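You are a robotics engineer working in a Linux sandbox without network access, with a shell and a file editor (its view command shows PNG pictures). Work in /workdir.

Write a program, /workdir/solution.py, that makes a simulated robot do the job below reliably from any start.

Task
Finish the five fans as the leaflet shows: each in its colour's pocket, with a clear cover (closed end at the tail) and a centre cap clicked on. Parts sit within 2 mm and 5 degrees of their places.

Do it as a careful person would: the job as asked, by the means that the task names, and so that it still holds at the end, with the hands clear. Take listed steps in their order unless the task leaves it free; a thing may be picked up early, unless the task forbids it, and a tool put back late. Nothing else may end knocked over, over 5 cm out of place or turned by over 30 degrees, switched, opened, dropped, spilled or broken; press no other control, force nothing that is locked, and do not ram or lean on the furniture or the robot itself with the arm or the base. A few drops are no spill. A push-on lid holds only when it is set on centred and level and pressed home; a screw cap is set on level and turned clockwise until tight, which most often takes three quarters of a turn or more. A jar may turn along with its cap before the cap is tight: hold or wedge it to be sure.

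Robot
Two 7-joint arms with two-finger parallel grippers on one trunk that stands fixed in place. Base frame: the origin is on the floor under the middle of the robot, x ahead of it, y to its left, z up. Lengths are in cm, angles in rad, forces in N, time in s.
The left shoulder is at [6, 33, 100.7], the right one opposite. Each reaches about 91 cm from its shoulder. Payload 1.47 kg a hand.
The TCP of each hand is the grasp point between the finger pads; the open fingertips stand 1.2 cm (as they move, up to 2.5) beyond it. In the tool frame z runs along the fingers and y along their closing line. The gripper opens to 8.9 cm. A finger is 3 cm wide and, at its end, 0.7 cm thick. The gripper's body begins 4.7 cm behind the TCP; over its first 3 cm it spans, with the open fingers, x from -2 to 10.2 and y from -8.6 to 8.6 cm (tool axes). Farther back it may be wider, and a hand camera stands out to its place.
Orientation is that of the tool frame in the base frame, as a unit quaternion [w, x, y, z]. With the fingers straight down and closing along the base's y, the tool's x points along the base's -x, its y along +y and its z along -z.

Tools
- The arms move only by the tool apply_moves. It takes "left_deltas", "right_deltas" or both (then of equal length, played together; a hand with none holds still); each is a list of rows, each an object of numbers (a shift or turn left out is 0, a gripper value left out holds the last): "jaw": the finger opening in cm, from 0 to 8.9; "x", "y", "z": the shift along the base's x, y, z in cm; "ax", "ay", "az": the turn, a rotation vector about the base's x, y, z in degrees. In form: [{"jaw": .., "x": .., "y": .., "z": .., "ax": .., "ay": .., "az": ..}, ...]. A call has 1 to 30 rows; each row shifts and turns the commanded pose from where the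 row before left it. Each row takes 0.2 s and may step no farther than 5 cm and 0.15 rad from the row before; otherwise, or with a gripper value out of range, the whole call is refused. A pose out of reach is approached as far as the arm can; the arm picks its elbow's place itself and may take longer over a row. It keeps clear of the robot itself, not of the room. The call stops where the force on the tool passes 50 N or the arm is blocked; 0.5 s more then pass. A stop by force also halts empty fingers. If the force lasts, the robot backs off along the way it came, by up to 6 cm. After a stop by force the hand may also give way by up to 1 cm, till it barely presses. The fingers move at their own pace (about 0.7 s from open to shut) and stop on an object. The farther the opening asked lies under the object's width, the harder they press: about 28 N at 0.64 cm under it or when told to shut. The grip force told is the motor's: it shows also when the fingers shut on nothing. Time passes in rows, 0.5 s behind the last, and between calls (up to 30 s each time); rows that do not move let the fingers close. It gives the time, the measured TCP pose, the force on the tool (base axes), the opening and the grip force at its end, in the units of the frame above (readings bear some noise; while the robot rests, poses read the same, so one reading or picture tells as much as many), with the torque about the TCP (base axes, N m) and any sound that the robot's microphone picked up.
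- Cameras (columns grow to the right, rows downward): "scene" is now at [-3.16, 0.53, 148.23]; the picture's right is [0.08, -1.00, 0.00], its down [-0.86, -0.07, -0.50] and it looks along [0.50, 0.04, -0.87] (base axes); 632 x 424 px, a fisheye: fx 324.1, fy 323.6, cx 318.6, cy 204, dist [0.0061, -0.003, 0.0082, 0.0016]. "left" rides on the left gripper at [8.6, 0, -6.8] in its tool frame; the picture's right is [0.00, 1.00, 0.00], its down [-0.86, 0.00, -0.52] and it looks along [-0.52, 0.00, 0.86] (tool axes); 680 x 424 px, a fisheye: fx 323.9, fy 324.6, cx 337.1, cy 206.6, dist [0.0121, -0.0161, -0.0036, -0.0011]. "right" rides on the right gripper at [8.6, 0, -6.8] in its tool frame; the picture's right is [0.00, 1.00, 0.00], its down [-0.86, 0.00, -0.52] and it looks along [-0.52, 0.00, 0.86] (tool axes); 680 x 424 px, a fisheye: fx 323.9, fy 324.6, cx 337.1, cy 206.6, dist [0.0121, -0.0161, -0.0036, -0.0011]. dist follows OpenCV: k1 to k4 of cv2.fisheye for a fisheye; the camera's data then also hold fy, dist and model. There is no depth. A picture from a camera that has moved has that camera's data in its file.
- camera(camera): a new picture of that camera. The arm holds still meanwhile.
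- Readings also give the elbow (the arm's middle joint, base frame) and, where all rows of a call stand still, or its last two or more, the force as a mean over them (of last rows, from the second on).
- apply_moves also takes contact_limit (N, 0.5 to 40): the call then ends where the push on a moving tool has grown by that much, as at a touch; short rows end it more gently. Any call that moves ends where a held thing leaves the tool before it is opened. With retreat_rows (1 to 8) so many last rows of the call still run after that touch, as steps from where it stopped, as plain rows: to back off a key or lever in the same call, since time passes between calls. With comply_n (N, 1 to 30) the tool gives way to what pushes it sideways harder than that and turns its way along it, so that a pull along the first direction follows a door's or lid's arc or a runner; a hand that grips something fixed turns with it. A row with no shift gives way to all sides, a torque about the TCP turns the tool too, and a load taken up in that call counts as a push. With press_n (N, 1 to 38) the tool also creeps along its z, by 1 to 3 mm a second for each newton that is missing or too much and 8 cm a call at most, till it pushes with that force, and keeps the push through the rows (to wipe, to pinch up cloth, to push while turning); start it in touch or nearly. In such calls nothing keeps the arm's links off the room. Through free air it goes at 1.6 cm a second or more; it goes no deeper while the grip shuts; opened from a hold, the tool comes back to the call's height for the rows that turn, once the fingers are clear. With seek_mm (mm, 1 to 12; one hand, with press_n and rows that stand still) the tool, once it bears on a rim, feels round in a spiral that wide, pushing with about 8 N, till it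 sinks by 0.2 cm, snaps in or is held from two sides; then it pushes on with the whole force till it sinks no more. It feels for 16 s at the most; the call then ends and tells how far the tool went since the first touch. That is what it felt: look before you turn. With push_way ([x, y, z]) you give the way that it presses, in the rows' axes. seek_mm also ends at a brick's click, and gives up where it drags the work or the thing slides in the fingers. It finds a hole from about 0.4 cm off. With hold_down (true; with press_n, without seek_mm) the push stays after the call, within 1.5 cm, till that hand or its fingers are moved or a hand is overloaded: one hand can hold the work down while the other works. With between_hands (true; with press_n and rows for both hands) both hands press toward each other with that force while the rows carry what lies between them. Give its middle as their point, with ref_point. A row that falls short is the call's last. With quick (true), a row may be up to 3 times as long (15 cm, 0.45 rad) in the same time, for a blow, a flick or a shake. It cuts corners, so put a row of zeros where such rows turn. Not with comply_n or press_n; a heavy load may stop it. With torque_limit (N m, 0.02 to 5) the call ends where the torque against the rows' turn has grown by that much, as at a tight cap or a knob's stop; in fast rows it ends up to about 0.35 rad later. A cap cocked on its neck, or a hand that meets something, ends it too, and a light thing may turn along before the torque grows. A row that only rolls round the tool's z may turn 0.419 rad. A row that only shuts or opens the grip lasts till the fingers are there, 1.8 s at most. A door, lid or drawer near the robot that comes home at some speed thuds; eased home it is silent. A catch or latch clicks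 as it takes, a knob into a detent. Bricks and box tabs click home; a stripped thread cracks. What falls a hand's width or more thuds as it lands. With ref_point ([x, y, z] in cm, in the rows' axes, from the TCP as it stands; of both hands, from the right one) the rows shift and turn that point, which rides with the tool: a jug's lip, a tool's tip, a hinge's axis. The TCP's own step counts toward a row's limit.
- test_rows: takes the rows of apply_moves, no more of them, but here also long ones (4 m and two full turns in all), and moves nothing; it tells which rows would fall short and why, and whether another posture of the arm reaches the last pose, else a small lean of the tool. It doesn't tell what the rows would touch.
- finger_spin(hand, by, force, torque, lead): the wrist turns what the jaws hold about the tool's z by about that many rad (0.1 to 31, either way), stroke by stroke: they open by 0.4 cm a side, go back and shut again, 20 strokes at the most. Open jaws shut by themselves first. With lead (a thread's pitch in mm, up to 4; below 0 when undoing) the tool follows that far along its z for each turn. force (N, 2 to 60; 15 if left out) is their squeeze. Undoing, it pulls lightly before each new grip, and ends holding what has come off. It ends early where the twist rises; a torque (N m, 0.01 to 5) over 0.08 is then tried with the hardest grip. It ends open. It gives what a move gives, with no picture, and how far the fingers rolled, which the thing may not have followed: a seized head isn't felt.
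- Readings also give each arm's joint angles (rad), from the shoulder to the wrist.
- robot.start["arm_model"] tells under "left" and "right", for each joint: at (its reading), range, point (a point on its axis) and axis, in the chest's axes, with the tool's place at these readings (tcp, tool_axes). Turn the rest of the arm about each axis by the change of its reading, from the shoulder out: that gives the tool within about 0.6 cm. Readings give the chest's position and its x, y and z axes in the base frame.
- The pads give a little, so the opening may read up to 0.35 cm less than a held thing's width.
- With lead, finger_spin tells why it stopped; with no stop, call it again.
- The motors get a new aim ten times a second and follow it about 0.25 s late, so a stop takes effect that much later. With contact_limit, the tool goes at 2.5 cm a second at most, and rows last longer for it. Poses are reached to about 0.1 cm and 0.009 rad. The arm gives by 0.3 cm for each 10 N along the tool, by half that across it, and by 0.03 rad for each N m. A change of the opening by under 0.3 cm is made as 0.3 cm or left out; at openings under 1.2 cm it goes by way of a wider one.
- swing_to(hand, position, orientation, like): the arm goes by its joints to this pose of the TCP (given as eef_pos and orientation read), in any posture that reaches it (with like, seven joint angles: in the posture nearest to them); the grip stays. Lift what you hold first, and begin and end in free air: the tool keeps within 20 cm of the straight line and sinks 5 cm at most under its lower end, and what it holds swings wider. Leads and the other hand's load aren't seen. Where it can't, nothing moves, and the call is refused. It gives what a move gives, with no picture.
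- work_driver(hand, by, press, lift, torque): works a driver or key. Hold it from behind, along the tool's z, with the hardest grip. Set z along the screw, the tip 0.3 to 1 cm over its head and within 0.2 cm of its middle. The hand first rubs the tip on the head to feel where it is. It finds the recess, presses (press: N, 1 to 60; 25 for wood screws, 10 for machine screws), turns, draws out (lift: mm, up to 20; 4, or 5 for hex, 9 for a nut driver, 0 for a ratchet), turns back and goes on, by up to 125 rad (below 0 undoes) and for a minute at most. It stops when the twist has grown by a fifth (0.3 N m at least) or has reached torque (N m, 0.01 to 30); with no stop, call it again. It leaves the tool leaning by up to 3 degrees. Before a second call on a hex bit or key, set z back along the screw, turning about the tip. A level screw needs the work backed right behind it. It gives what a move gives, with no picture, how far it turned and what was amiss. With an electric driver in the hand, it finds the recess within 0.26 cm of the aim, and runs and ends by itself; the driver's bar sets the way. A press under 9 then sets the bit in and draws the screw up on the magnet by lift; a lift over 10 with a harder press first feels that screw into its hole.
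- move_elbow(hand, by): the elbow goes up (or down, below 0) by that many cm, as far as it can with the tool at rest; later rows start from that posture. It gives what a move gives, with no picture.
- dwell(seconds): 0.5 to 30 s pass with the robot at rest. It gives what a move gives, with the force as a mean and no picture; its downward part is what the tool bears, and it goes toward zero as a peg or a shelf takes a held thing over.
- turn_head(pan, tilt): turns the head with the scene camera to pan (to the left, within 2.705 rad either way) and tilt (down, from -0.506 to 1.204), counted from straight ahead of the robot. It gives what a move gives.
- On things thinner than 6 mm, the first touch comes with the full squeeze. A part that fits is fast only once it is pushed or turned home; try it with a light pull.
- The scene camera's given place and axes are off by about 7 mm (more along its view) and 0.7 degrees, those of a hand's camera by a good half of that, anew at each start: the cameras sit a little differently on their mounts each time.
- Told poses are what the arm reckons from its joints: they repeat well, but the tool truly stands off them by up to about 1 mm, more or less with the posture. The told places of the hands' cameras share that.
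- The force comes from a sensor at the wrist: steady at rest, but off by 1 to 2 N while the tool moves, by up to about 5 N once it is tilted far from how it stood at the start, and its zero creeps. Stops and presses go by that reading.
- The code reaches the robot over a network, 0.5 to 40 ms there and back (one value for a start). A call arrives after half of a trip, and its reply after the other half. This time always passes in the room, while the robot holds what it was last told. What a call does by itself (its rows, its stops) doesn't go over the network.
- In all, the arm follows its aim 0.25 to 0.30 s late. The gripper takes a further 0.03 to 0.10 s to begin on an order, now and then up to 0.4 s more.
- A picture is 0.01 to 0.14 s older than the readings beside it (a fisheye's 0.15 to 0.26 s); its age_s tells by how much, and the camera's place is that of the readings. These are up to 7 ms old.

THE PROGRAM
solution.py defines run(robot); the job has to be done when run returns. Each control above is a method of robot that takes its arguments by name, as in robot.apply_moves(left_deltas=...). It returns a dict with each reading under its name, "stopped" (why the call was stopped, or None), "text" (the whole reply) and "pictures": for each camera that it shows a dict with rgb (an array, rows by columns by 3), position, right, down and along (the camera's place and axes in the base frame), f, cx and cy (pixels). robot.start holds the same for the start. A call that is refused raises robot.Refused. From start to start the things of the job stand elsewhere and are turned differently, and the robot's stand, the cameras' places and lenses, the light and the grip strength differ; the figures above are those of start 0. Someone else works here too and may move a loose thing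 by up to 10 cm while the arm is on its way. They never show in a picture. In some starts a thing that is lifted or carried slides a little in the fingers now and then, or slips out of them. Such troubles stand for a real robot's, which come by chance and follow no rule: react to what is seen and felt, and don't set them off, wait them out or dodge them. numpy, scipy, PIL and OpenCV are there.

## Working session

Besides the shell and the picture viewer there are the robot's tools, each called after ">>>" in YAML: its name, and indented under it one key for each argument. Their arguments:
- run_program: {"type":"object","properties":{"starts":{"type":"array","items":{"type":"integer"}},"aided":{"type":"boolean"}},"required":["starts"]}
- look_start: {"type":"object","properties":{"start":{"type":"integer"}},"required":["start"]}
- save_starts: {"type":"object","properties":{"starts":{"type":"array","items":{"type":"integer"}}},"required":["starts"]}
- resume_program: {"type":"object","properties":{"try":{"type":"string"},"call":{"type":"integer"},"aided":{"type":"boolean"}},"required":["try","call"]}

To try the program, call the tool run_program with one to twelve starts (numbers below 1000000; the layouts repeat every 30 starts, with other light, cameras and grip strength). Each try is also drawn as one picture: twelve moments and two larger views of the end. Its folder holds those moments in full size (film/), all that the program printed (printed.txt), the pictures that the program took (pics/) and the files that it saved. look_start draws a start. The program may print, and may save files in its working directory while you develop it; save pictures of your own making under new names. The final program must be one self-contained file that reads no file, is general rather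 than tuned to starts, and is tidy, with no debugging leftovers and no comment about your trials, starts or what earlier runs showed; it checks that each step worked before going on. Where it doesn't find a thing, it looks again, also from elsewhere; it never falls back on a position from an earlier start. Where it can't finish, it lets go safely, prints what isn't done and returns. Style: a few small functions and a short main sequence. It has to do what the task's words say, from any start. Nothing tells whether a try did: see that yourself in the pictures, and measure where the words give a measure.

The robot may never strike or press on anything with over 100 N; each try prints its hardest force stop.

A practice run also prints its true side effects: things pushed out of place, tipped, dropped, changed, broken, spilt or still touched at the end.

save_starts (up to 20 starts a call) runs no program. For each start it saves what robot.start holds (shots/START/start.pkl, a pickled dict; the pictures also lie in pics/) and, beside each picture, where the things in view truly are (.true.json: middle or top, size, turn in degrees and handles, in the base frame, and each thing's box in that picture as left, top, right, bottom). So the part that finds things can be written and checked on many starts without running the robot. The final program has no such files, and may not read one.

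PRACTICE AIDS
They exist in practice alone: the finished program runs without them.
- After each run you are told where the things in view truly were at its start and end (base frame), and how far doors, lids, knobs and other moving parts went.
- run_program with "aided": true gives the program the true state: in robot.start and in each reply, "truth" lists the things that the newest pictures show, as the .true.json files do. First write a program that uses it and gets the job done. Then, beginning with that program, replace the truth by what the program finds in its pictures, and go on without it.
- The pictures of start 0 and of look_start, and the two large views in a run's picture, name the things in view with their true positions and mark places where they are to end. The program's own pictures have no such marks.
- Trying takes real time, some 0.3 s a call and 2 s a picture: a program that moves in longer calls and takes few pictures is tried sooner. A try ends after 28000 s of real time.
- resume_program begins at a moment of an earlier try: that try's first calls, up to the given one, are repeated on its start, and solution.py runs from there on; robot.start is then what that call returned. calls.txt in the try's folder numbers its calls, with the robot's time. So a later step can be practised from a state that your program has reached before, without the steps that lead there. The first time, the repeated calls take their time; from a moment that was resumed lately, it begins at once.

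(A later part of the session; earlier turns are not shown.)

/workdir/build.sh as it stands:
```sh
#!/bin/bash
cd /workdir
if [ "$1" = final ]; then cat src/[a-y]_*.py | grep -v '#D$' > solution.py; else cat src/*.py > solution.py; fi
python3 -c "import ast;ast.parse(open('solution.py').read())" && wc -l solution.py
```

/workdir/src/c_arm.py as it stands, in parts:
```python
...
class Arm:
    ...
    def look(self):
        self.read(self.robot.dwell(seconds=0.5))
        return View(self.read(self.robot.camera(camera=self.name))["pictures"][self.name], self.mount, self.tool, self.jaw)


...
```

```bash
cd /workdir && cat src/e_plan.py src/f_skill.py src/z_debug.py dev/plantest.py
```

```text
# ---------------------------------------------------------------- choosing a grip

@dataclass(eq=False)
class Grip:
    hold: np.ndarray        # the tool's pose in the part's frame once the fingers have closed
    approach: np.ndarray    # the same before that; the closing fingers line a skew part up
    width: float
    opening: float
    points: np.ndarray      # the room that the open and the closed hand need, in the tool frame
    cost: float
    fine: bool              # good enough to put the part in its place with


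def make_grip(width, low, contact, along, yaw, tilt, skew=0, roll=0, cost=0.0):
    """A grip with the fingers' lowest corner at height low, and the pads centred contact above that."""
    lean, slant, tip = np.radians([tilt, abs(skew), abs(roll)])
    back = -contact * np.tan(lean)
    front = min(contact / max(np.tan(lean), 1e-6), 3 / np.cos(lean) + back)
    hand = pose(yaw=yaw) @ pose(-(back + front) / 2, 0, low, pitch=-tilt) @ DOWNWARD @ pose(1.5, 0, -TIP)
    opening = min(8.9, (width + 3 * np.sin(slant)) / np.cos(slant) + (1.4 if width < 4 else 2.6))
    approach = pose(along, 0, np.sin(tip) * (opening / 2 + 0.7), skew, 0, roll) @ hand
    return Grip(pose(along) @ hand, approach, width, opening, np.vstack([hand_points(opening), hand_points(width)]),
                cost + abs(tilt - 10) / 30 + abs(skew) / 12 + abs(roll) / 3, cost == yaw == skew == roll == 0 and tilt <= 30)


def fouls_fan(grip):
    """Whether a hand at the handle would meet the fan's head, or a hand at the head its handle."""
    x, y, z = np.vstack([apply(tool, grip.points) for tool in (grip.hold, grip.approach)]).T
    return np.any((np.hypot(x, y) < 2.9) & (z < 7.2) if grip.width < 4 else (x < -2) & (x > -13) & (abs(y) < 2) & (z < 3.8))


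@lru_cache
def grips(kind):
    tilts = (0, 10, 20, 30, 40, 50, 57)
    if kind is CAP:
        return [make_grip(2.4, 0.2, 0.5, 0, 0, tilt) for tilt in tilts]
    if kind is COVER:
        return [make_grip(3.2, 0.22, 0.55, *angles, cost=abs(angles[0]) / 4)
                for angles in product((0, -2, 2), (0, 180), tilts, (0, -15, 15, -30, 30, -42, 42), (0, -5, 5))]
    at_handle = [make_grip(2.7, 1.0, 1.5, *angles, cost=abs(angles[0] + 5.5) / 4)
                 for angles in product((-5.5, -7.5, -9.5), (0, 180), tilts, (0, -15, 15, -30, 30))]
    at_head = [make_grip(4.8, 0.6, 2.2, 0, yaw, tilt, cost=1.5) for yaw, tilt in product(range(0, 360, 15), tilts)]
    return [grip for grip in at_handle + at_head if not fouls_fan(grip)]


def options(bench, arm, part, place, choices):
    """The grips that work with the part at this place, as {grip: (cost, the part's pose)}; a cap may be turned."""
    turns = np.array([pose(yaw=yaw) for yaw in range(0, 360, 15 if part.kind is CAP else 360)])
    pairs = list(product(choices, place @ turns))
    if not pairs:
        return {}
    tools = np.array([frame @ (grip.approach if place is part.pose else grip.hold) for grip, frame in pairs])
    costs = np.array([grip.cost for grip, _ in pairs]) + 0.002 * np.abs(bearing(tools[:, :, 0].T))
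    costs += np.maximum(arm.strain(tools), arm.strain(raised(tools, 3.0)))
    points = np.array([grip.points for grip, _ in pairs])
    for margin, penalty in (0.1, np.inf), (0.35, 1.0), (0.8, 0.3):
        costs[depth_in(bench.relief(margin, part), tools, points) > -0.08] += penalty
    return {pairs[k][0]: (costs[k], pairs[k][1]) for k in np.argsort(-costs) if np.isfinite(costs[k])}


@dataclass
class Move:
    arm: Arm
    grip: Grip
    source: np.ndarray
    target: np.ndarray


def best_move(bench, part, source, target, choices):
    """The cheapest way for one hand to take the part from source to target; choices are grips by arm."""
    moves = []
    for arm, offered in choices.items():
        ends = options(bench, arm, part, target, offered)
        for grip, (cost, start) in options(bench, arm, part, source, list(ends)).items():
            moves.append((cost + ends[grip][0], Move(arm, grip, start, ends[grip][1])))
    for _, move in sorted(moves, key=lambda move: move[0])[:4]:
        hold = move.grip.hold
        if route(bench, move.arm, move.source @ hold, raised(move.target, 1.5) @ hold, part, hold):
            return move
    return None


def free_spots(bench, part, source, target):
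    """Free places for the part on the table in front of the fixture, those nearest to its way first."""
    middle = pose(x=4.7 if part.kind is FAN else 0.0)
    yaws = [0] if part.kind is CAP else [0, -45, 45, -90, 90, -135, 135, 180]
    spots = [(bench.fixture @ pose(x, y, TABLE - bench.fixture[2, 3], yaw) @ middle, abs(yaw))
             for x, y, yaw in product((-21, -26, -31), range(-32, 33, 8), yaws)]
    relief, outline = bench.relief(2.5, part), underside(part.kind)
    spots = [(apart(spot, source) + apart(spot, target) + yaw / 6, spot) for spot, yaw in spots
             if relief(apply(spot, outline)).max() == TABLE]
    return [spot for _, spot in sorted(spots, key=lambda spot: spot[0])]


def plan(bench, part, pockets):
    """The part's next move and the pocket where it ends, or None for a stop on the way to change grips."""
    fine = {arm: [grip for grip in grips(part.kind) if grip.fine] for arm in bench.arms}
    for pocket in pockets:
        move = best_move(bench, part, part.pose, bench.seat(part.kind, pocket), fine)
        if move:
            return move, pocket
    seat, fetching = bench.seat(part.kind, pockets[0]), {}
    for arm in bench.arms:
        possible = options(bench, arm, part, part.pose, grips(part.kind))
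        fetching[arm] = sorted(possible, key=lambda grip: possible[grip][0])[:8]
    for spot in free_spots(bench, part, part.pose, seat)[:60]:
        move = best_move(bench, part, part.pose, spot, fetching)
        if move and best_move(bench, part, spot, seat, fine):
            return move, None
    raise Setback(f"no hand can fetch the {part.kind.name} at {part.pose[:2, 3].round()}")


# ---------------------------------------------------------------- handling the parts

def refit(views, kind, guess, spread, least=0.55):
    """The true pose of a thing that should be about at the guess."""
    found, match = fit(views, kind, guess, spread, (12, 8, 5, 3, 2, 2))
    check("refit %.2f" % match, kind, found, guess)  #D
    if match < least:
        raise Setback(f"the {kind.name} is not where it should be")
    return found


def take(bench, part, move):
    """Pick a part up; it is looked at from above and once more between the open fingers."""
    arm, grip, part.pose = move.arm, move.grip, move.source
    use(bench, arm)
    travel(bench, arm, raised(part.pose @ grip.approach, 7.0 if part.kind is FAN else 3.5))
    arm.set_jaw(grip.opening)
    spread = (0.5, 0.5, 0.06, 0.01 if part.kind is CAP else 3.0, 0.2, 0.2)
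    for _ in range(2):
        part.pose = refit([arm.look()], part.kind, part.pose, spread)
        short = arm.shift(part.pose @ grip.approach, 0.5, contact_limit=4)
        note("down", short)  #D
        if short > 0.4:
            raise Setback(f"the fingers met something beside the {part.kind.name}")
    along, _, up = offset(arm.tool @ inv(grip.approach), part.pose)[:3]
    arm.set_jaw(grip.width - 0.9)
    note("closed", arm.jaw, along, up)  #D
    if abs(arm.jaw - grip.width) > 0.5:
        raise Setback(f"the fingers did not close on the {part.kind.name}")
    bench.loose.remove(part)
    arm.load, arm.hold = part, pose(-along, 0, -up) @ grip.hold


def release(arm):
    """Open the fingers and rise; returns the part that was held."""
    part, arm.load = arm.load, None
    part.pose = arm.tool @ inv(arm.hold)
    arm.set_jaw(min(8.9, arm.jaw + 1.3))
    arm.shift(raised(arm.tool, 3.0))
    return part


def set_down(bench, arm, spot):
    travel(bench, arm, raised(spot, 1.0) @ arm.hold)
    arm.shift(raised(spot, -0.4) @ arm.hold, 0.15, contact_limit=3)
    part = release(arm)
    part.pose = pose(*part.pose[:2, 3], TABLE, bearing(part.pose[:, 0]))
    bench.loose.append(part)


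def check_hold(arm, view):
    """Measure how the part lies in the fingers."""
    told = arm.tool @ inv(arm.hold)
    seen = refit([view], arm.load.kind, told, (0.4, 0.15, 0.2, 1.0, 2.0, 0.3))
    arm.hold = inv(seen) @ arm.tool


def lower_in(arm, place, top, bottom, asides):
    """Lower the held part from top to bottom over its place; where it lands on a rim, try a little aside."""
    for aside in asides:
        goal = place @ pose(*aside) @ arm.hold
        arm.shift(raised(goal, top), 0.3)
        short = arm.shift(raised(goal, bottom), 0.08, contact_limit=2.5)
        note("lower", aside, short, offset(goal, arm.tool) * (1, -1, -1, -1, -1, 1))  #D
        if short < 0.25 or arm.snapped:
            return pose(*aside)
        arm.shift(raised(arm.tool, top - bottom - short))
    raise Setback(f"the {arm.load.kind.name} does not go in")


def round_about(step):
    return [(0, 0)] + [(step * np.cos(a), step * np.sin(a)) for a in np.radians(range(0, 360, 60))]


def press_home(arm):
    for force in (18, 28, 38):
        if not arm.snapped:
            arm.rows([{}] * 6, press_n=force, push_way=[0, 0, -1])
            note("press", force, arm.snapped, arm.tool[:3, 3])  #D
    if not arm.snapped:
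        raise Setback(f"the {arm.load.kind.name} did not click")


def sight_fan(bench, view, pocket):
    fan = bench.placed[FAN, pocket]
    fan.pose = refit([view], FAN, fan.pose, (0.3, 0.3, 0.1, 0.3, 0.05, 0.05), 0.4)
    return fan.pose


def sight_pocket(bench, views, pocket):
    return refit(views, FIXTURE, bench.fixture, (0.2, 0.2, 0.05, 0.1, 0.05, 0.05), 0.3) @ POCKETS[pocket]


def seat_fan(bench, arm, pocket, target):
    travel(bench, arm, raised(target, 2.0) @ arm.hold)
    view = arm.look()
    check_hold(arm, view)
    seat = sight_pocket(bench, [view], pocket)
    lower_in(arm, seat, 1.3, 0.05, round_about(0.3))
    fan = release(arm)
    fan.pose = refit([arm.look()], FAN, seat, (0.3, 0.3, 0.2, 2.0, 1.0, 1.0))
    if np.any(np.abs(offset(seat, fan.pose)) > (0.5, 0.4, 0.3, 3, 2, 3)):
        raise Setback("the fan does not sit in its pocket")
    fan.pose = pose(*fan.pose[:2, 3], seat[2, 3], bearing(fan.pose[:, 0]))
    return fan


def click_cover(bench, arm, pocket, target):
    """Set the open end over the handle's walls, lay the cover down, slide it up to the head and press."""
    travel(bench, arm, target @ pose(x=-1.5, z=2.2) @ arm.hold)
    view = arm.look()
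    check_hold(arm, view)
    seat = sight_fan(bench, view, pocket) @ COVER.seat
    nose_down = pose(x=4.5) @ pose(pitch=4) @ pose(x=-4.8)
    aside = lower_in(arm, seat @ nose_down, 1.2, 0.25, [(0, y) for y in (0, 0.1, -0.1, 0, 0.2, -0.2, 0.3, -0.3)])
    short = arm.shift(seat @ aside @ pose(x=-0.3, z=0.1) @ arm.hold, 0.08, contact_limit=4)
    note("level", short, offset(seat, arm.tool @ inv(arm.hold)))  #D
    if short > 0.25:
        raise Setback("the cover does not lie down")
    arm.shift(seat @ aside @ pose(z=0.05) @ arm.hold, 0.08)
    press_home(arm)
    return release(arm)


def click_cap(bench, arm, pocket, target):
    travel(bench, arm, pose(x=-2.5, z=2.0) @ target @ arm.hold)
    seat = frame_of(target[:3, :3], (sight_fan(bench, arm.look(), pocket) @ CAP.seat)[:3, 3])
    arm.shift(raised(seat, 1.5) @ arm.hold)
    lower_in(arm, seat, 1.0, 0.17, round_about(0.3))
    press_home(arm)
    return release(arm)


def let_go(bench, arm):
    """Bring a hand into a safe state: its load set down, its fingers open and raised."""
    if arm.load:
        here, grip = arm.tool @ inv(arm.hold), Grip(arm.hold, arm.hold, arm.jaw, arm.jaw, hand_points(arm.jaw + 1.3), 0.0, False)
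        for spot in free_spots(bench, arm.load, here, here)[:60]:
            for _, spot in options(bench, arm, arm.load, spot, [grip]).values():
                if route(bench, arm, arm.tool, raised(spot, 1.0) @ arm.hold, arm.load, arm.hold):
                    return set_down(bench, arm, spot)
        arm.shift(raised(arm.tool, -12), 0.5, contact_limit=3)
        bench.loose.append(release(arm))
    elif arm.tool[2, 3] < TABLE + 14:
        arm.set_jaw(min(8.9, arm.jaw + 0.8))
        arm.shift(raised(arm.tool, 3.0))


# ---------------------------------------------------------------- the job

def next_step(bench, kind, pockets):
    """Bring the nearest loose part of this kind to its place, or nearer to it."""
    for side in (0, 1, -1) if len(pockets) < len(POCKETS) else (1, 0, -1) if kind is FAN else (-1, 0, 1):
        parts = [part for part in bench.loose if part.kind is kind and part.pocket in (None, *pockets)]
        if parts:
            break
        survey_side(bench, side)
    else:
        raise Setback(f"no {kind.name} is to be seen")
    part = min(parts, key=lambda part: part.pose[0, 3])
    move, pocket = plan(bench, part, pockets if part.pocket is None else [part.pocket])
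    note("PLAN", kind.name, pocket, move.arm.name, offset(np.eye(4), move.source)[:4], "->", offset(np.eye(4), move.target)[:4], offset(np.eye(4), move.grip.approach @ DOWNWARD))  #D
    bench.busy = move.arm
    take(bench, part, move)
    if pocket is None:
        return set_down(bench, move.arm, move.target)
    move.arm.snapped = False
    bench.placed[kind, pocket] = {FAN: seat_fan, COVER: click_cover, CAP: click_cap}[kind](bench, move.arm, pocket, move.target)
    check("PLACED", kind, bench.placed[kind, pocket].pose)  #D


def fill(bench, kind):
    """Put a part of this kind on every pocket; after a setback, let go, look again and go on."""
    troubled = None
    for _ in range(30):
        pockets = [n for n in range(len(POCKETS)) if (kind, n) not in bench.placed]
        if not pockets:
            return
        try:
            if troubled:
                let_go(bench, troubled)
                spot, troubled = (troubled.tool @ pose(z=TIP))[:2, 3], None
                survey(bench, [spot], (0.2, 1.4))
            bench.busy = None
            next_step(bench, kind, pockets)
        except Setback as setback:
            print(f"Setback: {setback}.")
            note("SETBACK", setback); dump()  #D
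            troubled = bench.busy
    raise Setback(f"not all {kind.name}s are in place")


def run(robot):
    bench = Bench(robot)
    try:
        for arm in bench.arms:
            arm.swing(rest_pose(arm), arm.postures(rest_pose(arm)[None])[0])
        find_fixture(bench)
        find_furniture(bench, [view for arm in bench.arms for view in calibrate(bench, arm)])
        survey_side(bench, -1)
        survey_side(bench, 1)
        for kind in FAN, COVER, CAP:
            fill(bench, kind)
    except Setback as setback:
        print(f"Not finished: {setback}.")
    for arm in bench.arms:
        let_go(bench, arm)
        travel(bench, arm, rest_pose(arm))


# ================= development hooks
import time as _time, pickle as _pickle, traceback as _tb
np.set_printoptions(precision=2, suppress=True, linewidth=200)
_S = dict(calls=0, t=0.0, truth=[], log=None, views=[], fits=[])
def _fmt(a): return "%.2f" % a if isinstance(a, (float, np.floating)) else str(np.round(a, 2).tolist()) if isinstance(a, np.ndarray) or (isinstance(a, tuple) and len(a) == 2) else str(a)
def note(*a):
    _S["log"].write("[%d %.0f] " % (_S["calls"], _S["t"]) + " ".join(map(_fmt, a)) + "\n"); _S["log"].flush()
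def _tpose(t):
    k = FAN if "unfinished" in t["name"] else COVER if "cover" in t["name"] else CAP if "cap" in t["name"] else None
    T = pose(*t["centre"], t["yaw"] + 90) @ pose(z=-t["size"][2] / 2)
    return k, (T @ pose(4.7) if k is FAN else T), t
def check(tag, kind, T, guess=None):
    c = [(tt, t) for k, tt, t in map(_tpose, _S["truth"]) if k is kind]
    s = ""
    if c:
        tt, t = min(c, key=lambda c: norm((c[0] - T)[:3, 3])); e = offset(T, tt)
        s = "true " + _fmt(e[:3 if kind is CAP else 4]) + (" tilt %s" % t["tilt"] if t["tilt"] else "")
    note(tag, kind.name, offset(np.eye(4), T) if guess is None else offset(guess, T), s)
    _S["fits"].append((_S["calls"], tag, kind.name, T, guess))
def dump():
    note("truth", [(t["name"][-5:], t["centre"], t["yaw"], t["tilt"]) for t in _S["truth"] if t["tilt"] and "leaf" not in t["name"]])
class _Spy:
    def __init__(s, robot): s._r = robot; s.start = robot.start; s.Refused = robot.Refused
    def __getattr__(s, name):
        def call(**kw):
            r = getattr(s._r, name)(**kw); _S["calls"] += 1; _S["t"] = r.get("time", _S["t"])
            if name == "camera": _S["truth"] = r.get("truth", [])
            heard = [l for l in r["text"].split("\n") if l.startswith("heard")]
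            if heard or (r.get("stopped") and "contact_limit" not in kw): note("   >>", name, r.get("stopped"), heard)
            return r
        return call
_look = Arm.look
def _spy_look(arm):
    v = _look(arm); _S["views"].append((_S["calls"], arm.name, arm.mount, arm.tool, arm.jaw, _S["truth"])); return v
Arm.look = _spy_look
_run = run
def run(robot):
    _S["log"] = open("notes.txt", "w"); t0 = _time.process_time()
    try: _run(_Spy(robot))
    except Exception: note(_tb.format_exc()); print("CRASH", _tb.format_exc()[-400:])
    note("cpu", _time.process_time() - t0)
    _pickle.dump({k: _S[k] for k in ("views", "fits")}, open("dbg.pkl", "wb"))
import sys,pickle,time; sys.path.insert(0,'dev')
exec(open('solution.py').read()); _S['log']=open('/dev/null','w')
from lay import layout
FY={}
class R: pass
def mkbench(s):
    r=R(); r.start=pickle.load(open(f'shots/{s}/start.pkl','rb')); b=Bench(r)
    v=View(r.start['pictures']['scene']); g=sweep([v],FIXTURE,(55,75,-15,20),PLATE,np.arange(-3,3.1,1.5),.3)[0]
    x=63.3 if g[0,3]<65.8 else 68.3; y=round((g[1,3]-2)/5)*5+2; F=pose(x,y,75); b.fixture=F
    T=layout(s); tr=[t for t in T if 'tray' in t['name']]; lf=[t for t in T if 'finishing' in t['name']]
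    if tr: tray=pose(*tr[0]['centre'][:2],74,tr[0]['yaw']+90)
    else: tray=fit([v],TRAY,sweep([v],TRAY,(x-12,x+12,y-45,y-25),74,np.arange(-6,6.1,1.5))[0],(1,1,.02,3,.02,.02),(3,2))[0]; tray=pose(x-2,y-32.2,74) if apart(tray,pose(x-2,y-32.2))<2.2 else tray
    leaf=pose(*lf[0]['centre'][:2],74,lf[0]['yaw']+90) if lf else F@pose(22.4,0,-1)
    b.furniture=[Thing(FIXTURE,F),Thing(NEIGHBOUR,F),Thing(LEAFLET,leaf),Thing(TRAY,tray)]
    for k,P,t in map(_tpose,T):
        if k and (k is not CAP or 'centre' in t['name']): b.loose.append(Thing(k,P))
    for a in b.arms: a.tool=rest_pose(a)
    return b
if __name__=='__main__':
  for s in map(int,sys.argv[1:]):
    b=mkbench(s); t0=time.time(); out=[]; rng=np.random.default_rng(s)
    fans=sorted([t for t in b.loose if t.kind is FAN],key=lambda t:-t.pose[0,3])
    for t,p in zip(fans,[0,2,4,3,1]): t.pocket=p
    for kind in FAN,COVER,CAP:
        for _ in range(12):
            parts=[p for p in b.loose if p.kind is kind]
            if not parts: break
            pockets=[n for n in range(5) if (kind,n) not in b.placed and (kind is FAN or (FAN,n) in b.placed)]
            if not pockets: break
            part=min(parts,key=lambda p:p.pose[0,3])
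            try: m,pk=plan(b,part,pockets if part.pocket is None else [part.pocket])
            except Setback as e: out.append('FAIL %s'%e); b.loose.remove(part); continue
            o=offset(np.eye(4),m.grip.approach@DOWNWARD); h=offset(np.eye(4),m.grip.hold@DOWNWARD); sk=offset(m.grip.hold@pose(),m.grip.approach)
            sk=offset(np.eye(4),m.grip.approach@inv(m.grip.hold))
            out.append(f"{m.arm.name[0].upper()}{'>' if pk is None else pk}t{-h[4]:.0f}"+(f"s{sk[3]:.0f}" if abs(sk[3])>1 else '')+(f"r{sk[5]:.0f}" if abs(sk[5])>1 else '')+('H' if m.grip.width>4 else ''))
            if not route(b,m.arm,rest_pose(m.arm),raised(m.source@m.grip.approach,7 if kind is FAN else 3.5)): out.append('NOROUTE')
            part.pose=m.target
            if pk is not None: b.loose.remove(part); b.placed[kind,pk]=part
        out.append('|')
    print(s,b.fixture[:2,3],' '.join(out),'%.0fs'%(time.time()-t0),flush=True)
```

```bash
cd /workdir && ./build.sh && ls runs | tail -5
```

```text
1008 solution.py
010_start3
010_start7
010_start8
011_start0
012_start0
```

>>> run_program:
  starts: [0]
  aided: true

```text
start 0: the program ran to its end; ended at 14 s after 9 calls; force stops 0; side effects: none; picture: runs/013_start0/film.png
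truly, at the start (base frame, cm): unfinished fan middle [72.3, 42.5, 77.4], turned 78.0 degrees; unfinished fan middle [51.7, 32.7, 77.4], turned -90.0 degrees; unfinished fan middle [74.1, 33.6, 77.4], turned -90.0 degrees; unfinished fan middle [52.1, 43.6, 77.4], turned -81.0 degrees; unfinished fan middle [65.2, 54.7, 77.4], turned -79.0 degrees; handle cover middle [49.3, -23.1, 75.0], turned 3.0 degrees; centre cap middle [34.9, -29.6, 74.4], turned 51.0 degrees; handle cover middle [55.3, -23.1, 75.0], turned -2.0 degrees; centre cap middle [49.0, -41.1, 74.4], turned -68.0 degrees; handle cover middle [61.3, -23.1, 75.0], turned 1.0 degrees; centre cap middle [58.5, -40.3, 74.4], turned -146.0 degrees; handle cover middle [67.3, -23.1, 75.0], turned -4.0 degrees; centre cap middle [68.6, -38.3, 74.4], turned 66.0 degrees; handle cover middle [74.0, -24.2, 75.0], turned 169.0 degrees; centre cap middle [89.1, -30.0, 74.4], turned -25.0 degrees
truly, at the end (base frame, cm): unfinished fan middle [72.3, 42.5, 77.4], turned 78.0 degrees; unfinished fan middle [51.7, 32.7, 77.4], turned -90.0 degrees; unfinished fan middle [74.1, 33.6, 77.4], turned -90.0 degrees; unfinished fan middle [52.1, 43.6, 77.4], turned -81.0 degrees; unfinished fan middle [65.2, 54.7, 77.4], turned -79.0 degrees; handle cover middle [49.3, -23.1, 75.0], turned 3.0 degrees; centre cap middle [34.9, -29.6, 74.4], turned 51.0 degrees; handle cover middle [55.3, -23.1, 75.0], turned -2.0 degrees; centre cap middle [49.0, -41.1, 74.4], turned -68.0 degrees; handle cover middle [61.3, -23.1, 75.0], turned 1.0 degrees; centre cap middle [58.5, -40.3, 74.4], turned -146.0 degrees; handle cover middle [67.3, -23.1, 75.0], turned -4.0 degrees; centre cap middle [68.6, -38.3, 74.4], turned 66.0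 degrees; handle cover middle [74.0, -24.2, 75.0], turned 169.0 degrees; centre cap middle [89.1, -30.0, 74.4], turned -25.0 degrees; fan finishing leaflet middle [86.2, 6.6, 87.3], turned -90.0 degrees
CRASH w(self.read(self.robot.camera(camera=self.name))["pictures"][self.name], self.mount, self.tool, self.jaw)
                ~~~~~~~~~^^^^^^^^^^^^^^^^^^^^^^^^^^^^^^^^^^^^^
  File "solution.py", line 330, in read
    turn = Rotation.from_quat(np.roll(reply[f"{self.name}_orientation"], -1)).as_matrix()
                                      ~~~~~^^^^^^^^^^^^^^^^^^^^^^^^^^^^
KeyError: 'left_orientation'
```

```bash
cd /workdir && sed -i 's/return View(self.read(self.robot.camera(camera=self.name))\["pictures"\]/return View(self.robot.camera(camera=self.name)["pictures"]/' src/c_arm.py && ./build.sh && cat runs/013_start0/notes.txt | head -5
```

```text
1008 solution.py
[5 9] fixture [64.02, 6.18, 74.94, -0.63, -0.02, -0.01] 0.90
[9 14] Traceback (most recent call last):
  File "solution.py", line 1005, in run
    try: _run(_Spy(robot))
         ~~~~^^^^^^^^^^^^^
```

>>> run_program:
  starts: [0]
  aided: true

```text
start 0: the program ran to its end; ended at 815 s after 638 calls; force stops 1, the hardest at 58 N; side effects: none; picture: runs/014_start0/film.png
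truly, at the start (base frame, cm): unfinished fan middle [72.3, 42.5, 77.4], turned 78.0 degrees; unfinished fan middle [51.7, 32.7, 77.4], turned -90.0 degrees; unfinished fan middle [74.1, 33.6, 77.4], turned -90.0 degrees; unfinished fan middle [52.1, 43.6, 77.4], turned -81.0 degrees; unfinished fan middle [65.2, 54.7, 77.4], turned -79.0 degrees; handle cover middle [49.3, -23.1, 75.0], turned 3.0 degrees; centre cap middle [34.9, -29.6, 74.4], turned 51.0 degrees; handle cover middle [55.3, -23.1, 75.0], turned -2.0 degrees; centre cap middle [49.0, -41.1, 74.4], turned -68.0 degrees; handle cover middle [61.3, -23.1, 75.0], turned 1.0 degrees; centre cap middle [58.5, -40.3, 74.4], turned -146.0 degrees; handle cover middle [67.3, -23.1, 75.0], turned -4.0 degrees; centre cap middle [68.6, -38.3, 74.4], turned 66.0 degrees; handle cover middle [74.0, -24.2, 75.0], turned 169.0 degrees; centre cap middle [89.1, -30.0, 74.4], turned -25.0 degrees
truly, at the end (base frame, cm): unfinished fan middle [58.7, 22.1, 78.4], turned -90.0 degrees; unfinished fan middle [58.7, 14.5, 78.4], turned -90.0 degrees; unfinished fan middle [58.7, 7.0, 78.4], turned -90.0 degrees; unfinished fan middle [58.6, -0.5, 78.4], turned -90.0 degrees; unfinished fan middle [58.7, -8.0, 78.4], turned -90.0 degrees; handle cover middle [55.9, 22.0, 78.1], turned -90.0 degrees; centre cap middle [34.9, -29.6, 74.4], turned 51.0 degrees; handle cover middle [55.9, 14.5, 78.1], turned -90.0 degrees; centre cap middle [49.0, -41.1, 74.4], turned -68.0 degrees; handle cover middle [55.9, 7.0, 78.1], turned -90.0 degrees; centre cap middle [58.5, -40.3, 74.4], turned -146.0 degrees; handle cover middle [37.3, -16.8, 74.6], turned 0.0 degrees; centre cap middle [68.6, -38.3, 74.4], turned 66.0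 degrees; handle cover middle [74.2, -24.2, 75.0], turned 169.0 degrees; flat parts tray middle [61.6, -25.2, 74.4], turned -90.0 degrees; guard badge middle [56.3, 71.0, 74.5], turned -90.0 degrees
Setback: the fan does not go in.
Setback: the part slipped out of the fingers.
Setback: the fan does not go in.
Setback: the fan does not go in.
Setback: the right arm was held up on its way.
Setback: there is no place to look from.
Setback: there is no place to look from.
Setback: the right arm has no clear way.
Setback: the right arm has no clear way.
Setback: the right arm has no clear way.
Setback: the right arm has no clear way.
Setback: the right arm has no clear way.
Setback: the right arm has no clear way.
Setback: the right arm has no clear way.
Setback: the right arm has no clear way.
Setback: the right arm has no clear way.
Setback: the right arm has no clear way.
Setback: the right arm has no clear way.
Setback: the right arm has no clear way.
Setback: the right arm has no clear way.
Setback: the right arm has no clear way.
Setback: the right arm has no clear way.
Setback: the right arm has no clear way.
Setback: the right arm has no clear way.
Setback: the right arm has no clear way.
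Setback: the right arm has no clear way.
Setback: the right arm has no clear way.
Setback: the right arm has no clear way.
Setback: the right arm has no clear way.
Setback: the right arm has no clear way.
Setback: the right arm has no clear way.
Not finished: not all covers are in place.
CRASH Traceback (most recent call last):
  File "solution.py", line 1005, in run
    try: _run(_Spy(robot))
         ~~~~^^^^^^^^^^^^^
  File "solution.py", line 964, in run
    travel(bench, arm, rest_pose(arm))
    ~~~~~~^^^^^^^^^^^^^^^^^^^^^^^^^^^^
  File "solution.py", line 495, in travel
    raise Setback(f"the {arm.name} arm has no clear way")
<run_path>.Setback: the right arm has no clear way
```

```bash
cd /workdir && cut -c1-220 runs/014_start0/notes.txt | grep -v "no clear way\|truth \[\]" | head -170
```

```text
[5 9] fixture [64.02, 6.18, 74.94, -0.63, -0.02, -0.01] 0.91
[25 31] calibrated 6 [0.24, 0.44, 0.44, 0.1, 0.17, -0.01, -0.32, 0.04, 0.03, 0.75, 0.01, 0.0] 0.93
[48 56] calibrated 6 [-0.33, 0.0, -0.66, -0.15, 0.07, -0.21, -0.29, 0.34, 0.01, -0.06, -0.0, -0.0] 0.95
[48 56] leaflet [86.51, 6.66, 74.0, 0.1, 0.0, -0.0] 0.73
[48 56] tray [61.43, -25.27, 73.99, 0.03, -0.0, 0.01] 0.94
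[70 79] found 1.00 cover [55.38, -23.13, 74.39, 87.85, -0.39, 0.27] true [0.03, 0.08, 0.01, 0.15]
[70 79] found 0.97 cover [74.0, -24.31, 74.39, -100.89, 0.11, -3.95] true [-0.11, -0.02, 0.0, -0.11]
[70 79] found 0.97 cover [49.38, -23.12, 74.39, 93.04, -0.51, -0.61] true [0.03, 0.07, 0.01, -0.04]
[70 79] found 0.95 cover [61.41, -23.16, 74.4, 90.8, -0.33, -2.68] true [0.06, 0.11, 0.0, 0.21]
[70 79] found 0.91 cover [67.4, -23.16, 74.4, 85.99, -0.54, -3.5] true [0.05, 0.1, 0.01, 0.04]
[70 79] found 1.00 cap [68.72, -38.38, 74.01, 0.04, 0.01, -0.01] true [-0.12, 0.08, -0.06]
[70 79] found 1.00 cap [49.09, -41.11, 73.99, 0.04, 0.01, -0.01] true [-0.09, 0.01, -0.04]
[70 79] found 1.00 cap [34.98, -29.6, 73.95, 0.01, 0.01, 0.0] true [-0.08, 0.0, 0.0]
[70 79] found 1.00 cap [89.15, -30.02, 74.02, -0.0, -0.01, 0.01] true [-0.05, 0.02, -0.07]
[70 79] found 1.00 cap [58.58, -40.35, 74.01, 0.03, -0.01, -0.01] true [-0.08, 0.05, -0.06]
[93 108] found 0.94 fan [56.74, 44.42, 74.02, 8.98, -0.08, 0.85] true [-0.02, -0.09, -0.02, 0.02]
[93 108] found 0.86 fan [67.64, 43.5, 74.05, 168.57, -0.43, -0.15] true [-0.06, 0.01, -0.05, -0.57]
[93 108] found 0.85 fan [56.42, 32.74, 74.07, 0.13, -0.28, -0.16] true [-0.02, -0.04, -0.07, -0.13]
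[93 108] found 0.85 fan [78.79, 33.69, 74.07, 0.23, 0.04, 0.16] true [0.01, -0.09, -0.07, -0.23]
[93 108] found 0.76 fan [69.88, 55.61, 74.06, 11.07, -0.64, -0.55] true [-0.07, 0.0, -0.06, -0.07]
[93 108] hue [0.3199999928474426, 0.4099999964237213, 0.550000011920929, 0.029999999329447746, 0.30000001192092896]
[93 108] hue [0.009999999776482582, 0.6100000143051147, 0.44999998807907104, 0.30000001192092896, 0.27000001072883606]
[93 108] hue [0.5699999928474426, 0.03999999910593033, 0.44999998807907104, 0.3700000047683716, 0.3400000035762787]
[93 108] hue [0.46000000834465027, 0.47999998927116394, 0.019999999552965164, 0.5299999713897705, 0.25999999046325684]
[93 108] hue [0.2800000011920929, 0.36000001430511475, 0.25, 0.27000001072883606, 0.009999999776482582]
[93 108] PLAN fan 1 left [56.42, 32.74, 74.07, 0.13] -> [63.4, 14.47, 75.01, 0.06] [-5.72, 0.0, 3.77, 0.0, -10.0, -0.0]
[97 116] refit 0.97 fan [-0.01, -0.07, -0.07, -0.01, 0.06, 0.01] true [-0.01, 0.03, -0.0, -0.12]
[98 120] down 0.03
[100 121] refit 0.80 fan [-0.04, -0.0, -0.05, -0.03, 0.06, -0.0] true [0.02, 0.03, 0.04, -0.09]
[101 122] down -0.00
[102 123] closed 2.69 -0.09 -0.03
[107 127] refit 0.81 fan [-0.11, 0.03, 0.03, 0.2, 0.86, -0.02] true [0.14, -0.04, 0.03, -0.32]
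[107 127] refit 0.70 fixture [-0.13, 0.03, 0.01, 0.03, 0.01, -0.0] 
[109 132] lower [0, 0] 0.45 [0.09, -0.02, 0.49, 0.11, -0.17, -0.0]
[112 137] lower [0.3, 0.0] 0.71 [0.23, -0.01, 0.73, 0.23, -0.17, 0.01]
[115 141] lower [0.15, 0.26] 0.71 [0.12, -0.14, 0.75, 0.34, 0.18, 0.02]
[118 145] lower [-0.15, 0.26] 0.73 [0.18, -0.16, 0.76, 0.11, 0.07, -0.0]
[121 150] lower [-0.3, 0.0] 0.61 [0.22, -0.03, 0.63, -0.0, -0.17, -0.01]
[124 153] lower [-0.15, -0.26] 0.95 [0.16, -0.05, 0.99, -0.0, 0.07, -0.01]
[127 156] lower [0.15, -0.26] 0.92 [0.16, -0.03, 0.95, -0.0, 0.07, -0.01]
[128 157] SETBACK the fan does not go in
[146 176] PLAN fan 3 left [56.74, 44.42, 74.02, 8.98] -> [63.41, -0.53, 75.01, 0.06] [-5.72, 0.0, 3.77, 0.0, -10.0, -0.0]
[152 186] refit 0.98 fan [-0.02, -0.04, -0.06, 0.22, 0.01, -0.02] true [0.0, -0.05, 0.04, -0.2]
[153 190] down 0.01
[155 191] refit 0.77 fan [-0.01, -0.01, 0.0, -0.04, 0.04, -0.0] true [0.01, -0.03, 0.04, -0.15]
[156 191] down 0.04
[157 192] closed 2.69 -0.08 -0.04
[164 200] refit 0.84 fan [0.03, 0.02, 0.02, 0.21, 0.82, 0.0] true [0.11, 0.03, 0.04, -0.2] tilt 1
[164 200] refit 0.70 fixture [-0.17, 0.01, 0.01, 0.06, 0.01, 0.0] 
[166 206] lower [0, 0] 0.04 [0.0, 0.02, 0.09, 0.04, 0.03, 0.48]
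[170 209] refit 0.85 fan [0.03, 0.1, -0.11, 0.1, 0.18, 0.49] true [0.02, -0.08, 0.09, -0.23]
[170 209] PLACED fan [63.28, -0.42, 75.02, 0.23, 0.0, 0.0] true [0.02, -0.08, -0.02, -0.23]
[170 209] PLAN fan 0 left [67.64, 43.5, 74.05, 168.57] -> [63.39, 21.97, 75.01, 0.06] [-5.5, 0.0, 3.55, 0.0, 0.0, -0.0]
[178 218] refit 0.92 fan [-0.03, 0.02, -0.06, -0.13, 0.08, 0.01] true [-0.03, -0.01, 0.01, -0.44]
[179 222] down 0.04
[181 222] refit 0.66 fan [0.01, 0.01, 0.01, -0.03, 0.17, 0.04] true [-0.04, -0.01, -0.01, -0.41]
[182 223] down -0.01
[183 224] closed 2.72 -0.05 -0.01
[188 231]    >> swing_to stopped (left hand): the held thing left the tool; the commanded pose is now the measured one []
[188 231] SETBACK the part slipped out of the fingers
[201 245] found 0.92 fan [62.54, 35.22, 74.23, 63.56, 4.52, -2.32] true [0.25, 0.1, 0.39, 0.25] tilt 5
[201 245] found 0.90 fan [42.25, 14.89, 74.06, -0.2, -0.47, -0.16] true [-0.05, 0.01, -0.06, 0.2]
[201 245] hue [0.009999999776482582, 0.6100000143051147, 0.44999998807907104, 0.28999999165534973, 0.27000001072883606]
[201 245] hue [0.5600000023841858, 0.03999999910593033, 0.4399999976158142, 0.36000001430511475, 0.33000001311302185]
[201 245] PLAN fan 1 right [42.25, 14.89, 74.06, -0.2] -> [63.4, 14.47, 75.01, 0.06] [-5.72, 0.0, 3.77, 0.0, -10.0, -0.0]
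[209 259] refit 0.98 fan [0.05, -0.02, -0.04, 0.15, 0.11, 0.0] true [-0.1, 0.02, -0.02, 0.05]
[210 262] down -0.00
[212 263] refit 0.80 fan [-0.02, -0.0, -0.02, 0.01, 0.01, 0.01] true [-0.09, 0.03, 0.01, 0.04]
[213 264] down 0.01
[214 265] closed 2.69 -0.06 0.00
[219 271] refit 0.88 fan [-0.07, -0.03, 0.01, 0.04, 0.72, 0.02] true [-0.06, 0.03, 0.05, 0.05]
[219 271] refit 0.63 fixture [0.01, -0.02, -0.0, 0.03, -0.0, 0.0] 
[221 276] lower [0, 0] 0.08 [-0.1, -0.03, 0.15, -0.03, 0.17, -0.11]
[225 279] refit 0.90 fan [-0.05, -0.05, -0.05, 0.03, -0.04, 0.22] true [-0.05, 0.0, 0.04, -0.12]
[225 279] PLACED fan [63.35, 14.4, 75.01, 0.12, 0.0, 0.0] true [-0.05, 0.0, -0.01, -0.12]
[225 279] PLAN fan 0 left [62.54, 35.22, 74.23, 63.56] -> [63.39, 21.97, 75.01, 0.06] [-5.72, 0.0, 3.77, 0.0, -10.0, -0.0]
[236 293] refit 0.93 fan [-0.02, -0.02, -0.04, -0.17, 0.01, 0.01] true [0.27, 0.13, 0.43, 0.43] tilt 5
[237 297] down -0.01
[239 298] refit 0.83 fan [-0.04, -0.01, -0.02, 0.04, 0.02, -0.02] true [0.31, 0.14, 0.45, 0.39] tilt 5
[240 299] down 0.03
[241 300] closed 2.72 0.01 -0.03
[246 305] refit 0.83 fan [-0.08, -0.03, 0.2, -0.03, 0.68, -0.01] true [0.16, 0.01, 0.01, 0.14]
[246 305] refit 0.53 fixture [-0.1, 0.0, 0.02, 0.01, 0.01, -0.01] 
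[248 310] lower [0, 0] 0.44 [0.05, -0.01, 0.49, -0.21, 0.0, -0.03]
[251 314] lower [0.3, 0.0] 0.75 [0.27, -0.02, 0.77, 0.25, -0.24, 0.01]
[254 318] lower [0.15, 0.26] 0.78 [0.15, -0.09, 0.82, 0.36, 0.0, 0.02]
[257 322] lower [-0.15, 0.26] 0.77 [0.26, -0.17, 0.79, -0.09, 0.12, -0.02]
[260 327] lower [-0.3, 0.0] 0.70 [0.22, -0.1, 0.72, 0.14, -0.11, 0.0]
[263 331] lower [-0.15, -0.26] 0.95 [0.23, -0.03, 0.98, 0.15, 0.0, -0.11]
[266 334] lower [0.15, -0.26] 0.78 [0.18, 0.12, 0.81, 0.02, 0.12, -0.01]
[267 335] SETBACK the fan does not go in
[286 354] PLAN fan 4 left [69.88, 55.61, 74.06, 11.07] -> [63.42, -8.03, 75.01, 0.06] [-5.72, 0.0, 3.77, 0.0, -10.0, -0.0]
[293 365] refit 0.92 fan [-0.03, -0.01, -0.05, 0.15, 0.15, 0.02] true [-0.04, 0.01, -0.01, -0.22]
[294 368] down -0.05
[296 370] refit 0.72 fan [-0.0, -0.01, -0.07, -0.03, 0.08, 0.01] true [-0.04, 0.02, 0.06, -0.19]
[297 370] down -0.07
[298 371] closed 2.69 0.02 0.07
[311 387] refit 0.86 fan [-0.12, -0.03, -0.13, -0.16, 1.43, 0.01] true [0.12, 0.02, 0.11, 0.05] tilt 1
[311 387] refit 0.54 fixture [-0.2, -0.02, 0.01, 0.02, 0.0, -0.0] 
[313 393] lower [0, 0] -0.03 [-0.07, 0.09, 0.04, -0.11, 0.18, -0.13]
[317 396] refit 0.89 fan [0.08, 0.09, -0.1, 0.06, 0.12, 0.39] true [0.1, -0.04, 0.07, -0.14]
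[317 396] PLACED fan [63.3, -7.96, 75.03, 0.14, 0.0, 0.0] true [0.1, -0.04, -0.03, -0.14]
[339 418] found 0.80 fan [41.09, -12.01, 74.07, -17.75, -0.24, 0.64] true [0.02, -0.14, -0.07, -0.25]
[339 418] hue [0.0, 0.6000000238418579, 0.44999998807907104, 0.28999999165534973, 0.27000001072883606]
[339 418] PLAN fan 0 left [41.09, -12.01, 74.07, -17.75] -> [63.39, 21.97, 75.01, 0.06] [-5.72, 0.0, 3.77, 0.0, -10.0, -0.0]
[345 429] refit 0.93 fan [-0.08, -0.04, -0.08, 0.19, 0.02, -0.01] true [0.1, -0.1, 0.02, -0.44]
[346 432] down 0.03
[348 434] refit 0.82 fan [0.01, -0.03, -0.03, -0.08, 0.06, 0.03] true [0.09, -0.07, 0.05, -0.35]
[349 434] down -0.03
[350 435] closed 2.72 0.01 0.02
[358 445] refit 0.84 fan [-0.09, 0.05, -0.01, 0.02, 0.88, -0.0] true [0.16, -0.01, 0.15, -0.13] tilt 1
[358 445] refit 0.55 fixture [-0.13, 0.03, 0.0, -0.01, 0.01, -0.01] 
[360 450] lower [0, 0] 0.47 [0.15, -0.01, 0.5, 0.2, -0.03, 0.02]
[363 454] lower [0.3, 0.0] 0.70 [0.22, 0.01, 0.72, -0.26, -0.38, -0.02]
[366 458] lower [0.15, 0.26] 0.69 [0.08, -0.12, 0.74, 0.31, -0.03, 0.03]
[369 462] lower [-0.15, 0.26] 0.69 [0.12, -0.1, 0.73, 0.11, 0.2, -0.21]
[372 466] lower [-0.3, 0.0] 0.67 [0.27, 0.04, 0.68, -0.13, 0.09, -0.12]
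[375 470] lower [-0.15, -0.26] 0.88 [0.25, -0.06, 0.9, 0.19, -0.15, 0.14]
[378 475] lower [0.15, -0.26] 0.83 [0.18, 0.07, 0.86, 0.21, 0.2, -0.09]
[379 476] SETBACK the fan does not go in
[379 476] truth [('d fan', [58.7, 22.0, 80.5], -90.0, 1)]
[418 520] found 0.88 fan [42.16, 14.9, 74.02, -0.06, -0.37, 0.1] true [0.04, 0.0, -0.02, 0.05]
[418 520] hue [0.0, 0.6000000238418579, 0.44999998807907104, 0.28999999165534973, 0.27000001072883606]
[418 520] PLAN fan 0 left [42.16, 14.9, 74.02, -0.06] -> [63.39, 21.97, 75.01, 0.06] [-5.72, 0.0, 3.77, 0.0, -10.0, -0.0]
[424 532] refit 0.95 fan [-0.02, -0.02, -0.03, -0.11, 0.13, 0.0] true [0.05, 0.03, 0.01, 0.16]
[425 536] down -0.05
[427 537] refit 0.82 fan [-0.02, -0.04, -0.01, -0.06, 0.07, 0.0] true [0.07, 0.07, 0.02, 0.22]
[428 538] down 0.01
[429 538] closed 2.72 -0.07 -0.02
[435 544] refit 0.79 fan [-0.12, -0.01, -0.02, -0.08, 0.61, 0.02] true [0.16, 0.02, 0.1, 0.19]
[435 544] refit 0.56 fixture [-0.11, 0.04, 0.01, 0.01, 0.01, -0.01] 
[437 550] lower [0, 0] 0.02 [-0.04, 0.01, 0.08, 0.19, -0.07, 0.04]
[441 552] refit 0.83 fan [0.0, 0.05, -0.09, 0.4, 0.06, 0.19] true [0.12, -0.06, 0.07, -0.47]
[441 552] PLACED fan [63.27, 22.06, 75.02, 0.47, 0.0, 0.0] true [0.12, -0.06, -0.02, -0.47]
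[486 605] found 0.87 fan [78.84, 33.63, 74.03, 0.13, -0.2, 0.15] true [-0.04, -0.03, -0.03, -0.13]
[486 605] hue [0.46000000834465027, 0.47999998927116394, 0.009999999776482582, 0.5299999713897705, 0.25999999046325684]
[486 605] PLAN fan 2 left [78.84, 33.63, 74.03, 0.13] -> [63.4, 6.97, 75.01, 0.06] [-5.72, 0.0, 3.77, 0.0, -10.0, -0.0]
[492 613] refit 0.93 fan [-0.04, 0.0, -0.07, 0.12, 0.05, 0.0] true [0.0, -0.04, 0.04, -0.25]
[493 616] down -0.02
[495 617] refit 0.74 fan [-0.02, -0.02, -0.02, -0.02, 0.05, 0.01] true [0.02, -0.01, 0.06, -0.23]
[496 618] down -0.01
[497 619] closed 2.69 0.04 0.04
[508 633] refit 0.84 fan [-0.09, 0.0, -0.03, 0.15, 0.87, 0.01] true [0.16, -0.01, 0.03, -0.4]
[508 633] refit 0.37 fixture [-0.15, 0.03, -0.0, 0.05, 0.01, 0.01] 
[510 638] lower [0, 0] 0.13 [0.03, -0.04, 0.18, -0.21, 0.08, 0.22]
[514 641] refit 0.89 fan [0.02, 0.01, -0.08, -0.25, 0.14, 0.17] true [0.03, -0.01, 0.07, 0.15]
[514 641] PLACED fan [63.27, 7.01, 75.01, -0.15, 0.0, 0.0] true [0.03, -0.01, -0.01, 0.15]
[514 641] PLAN cover 0 right [49.38, -23.12, 74.39, 93.04] -> [55.87, 22.0, 77.52, 0.47] [-0.39, 0.0, 2.99, 0.0, -10.0, -0.0]
[523 654] refit 0.81 cover [-0.02, -0.03, 0.02, 0.17, -0.02, 0.0] true [0.05, 0.1, -0.0, -0.21]
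[524 656] down 0.02
[526 657] refit 0.90 cover [0.0, -0.01, 0.05, -0.09, -0.01, 0.0] true [0.05, 0.11, -0.05, -0.11]
[527 658] down -0.02
[528 659] closed 3.25 -0.07 0.02
[537 671] refit 1.00 cover [0.24, -0.03, 0.05, 0.22, -1.23, 0.01] true [-0.18, 0.09, -0.09, -0.57] tilt 1
[537 671] refit 0.47 fan [0.14, -0.06, -0.06, -0.12, 0.0, 0.0] true [-0.01, -0.01, 0.03, -0.35]
[539 677] lower [0, 0] 0.14 [-0.19, -0.13, 0.4, 0.1, -0.16, 0.02]
[540 680] level 0.19 [-0.26, -0.08, 0.29, -0.01, 0.05, -0.0]
[542 683]    >> apply_moves None ['heard: snap']
[542 683] press 18 True [55.52, 22.05, 80.52]
[544 686] PLACED cover [56.04, 22.02, 77.59, 0.33, -0.29, -0.0] true [-1.53, -0.01, 2.12, -0.33] tilt 1
[544 686] PLAN cover 1 right [55.38, -23.13, 74.39, 87.85] -> [55.95, 14.38, 77.51, 0.12] [-0.39, 0.0, 2.99, 0.0, -10.0, -0.0]
[551 695] refit 0.83 cover [-0.02, -0.0, 0.02, -0.0, -0.02, 0.0] true [0.05, 0.09, -0.01, 0.15]
[552 697] down -0.03
[554 698] refit 0.95 cover [-0.01, -0.01, 0.03, 0.17, -0.04, -0.0] true [0.06, 0.09, -0.04, -0.02]
[555 699] down 0.04
[556 700] closed 3.25 0.04 -0.04
[565 711] refit 1.00 cover [0.11, -0.04, 0.1, 0.17, -1.14, 0.0] true [-0.14, -0.01, -0.17, -0.27] tilt 1
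[565 711] refit 0.56 fan [0.02, 0.01, -0.06, -0.07, -0.0, 0.0] true [-0.07, -0.01, 0.05, -0.05]
[567 716] lower [0, 0] -0.00 [0.01, 0.09, 0.25, -0.21, -0.19, -0.22]
[568 719] level 0.19 [-0.35, -0.03, 0.29, -0.08, 0.6, 0.25]
```

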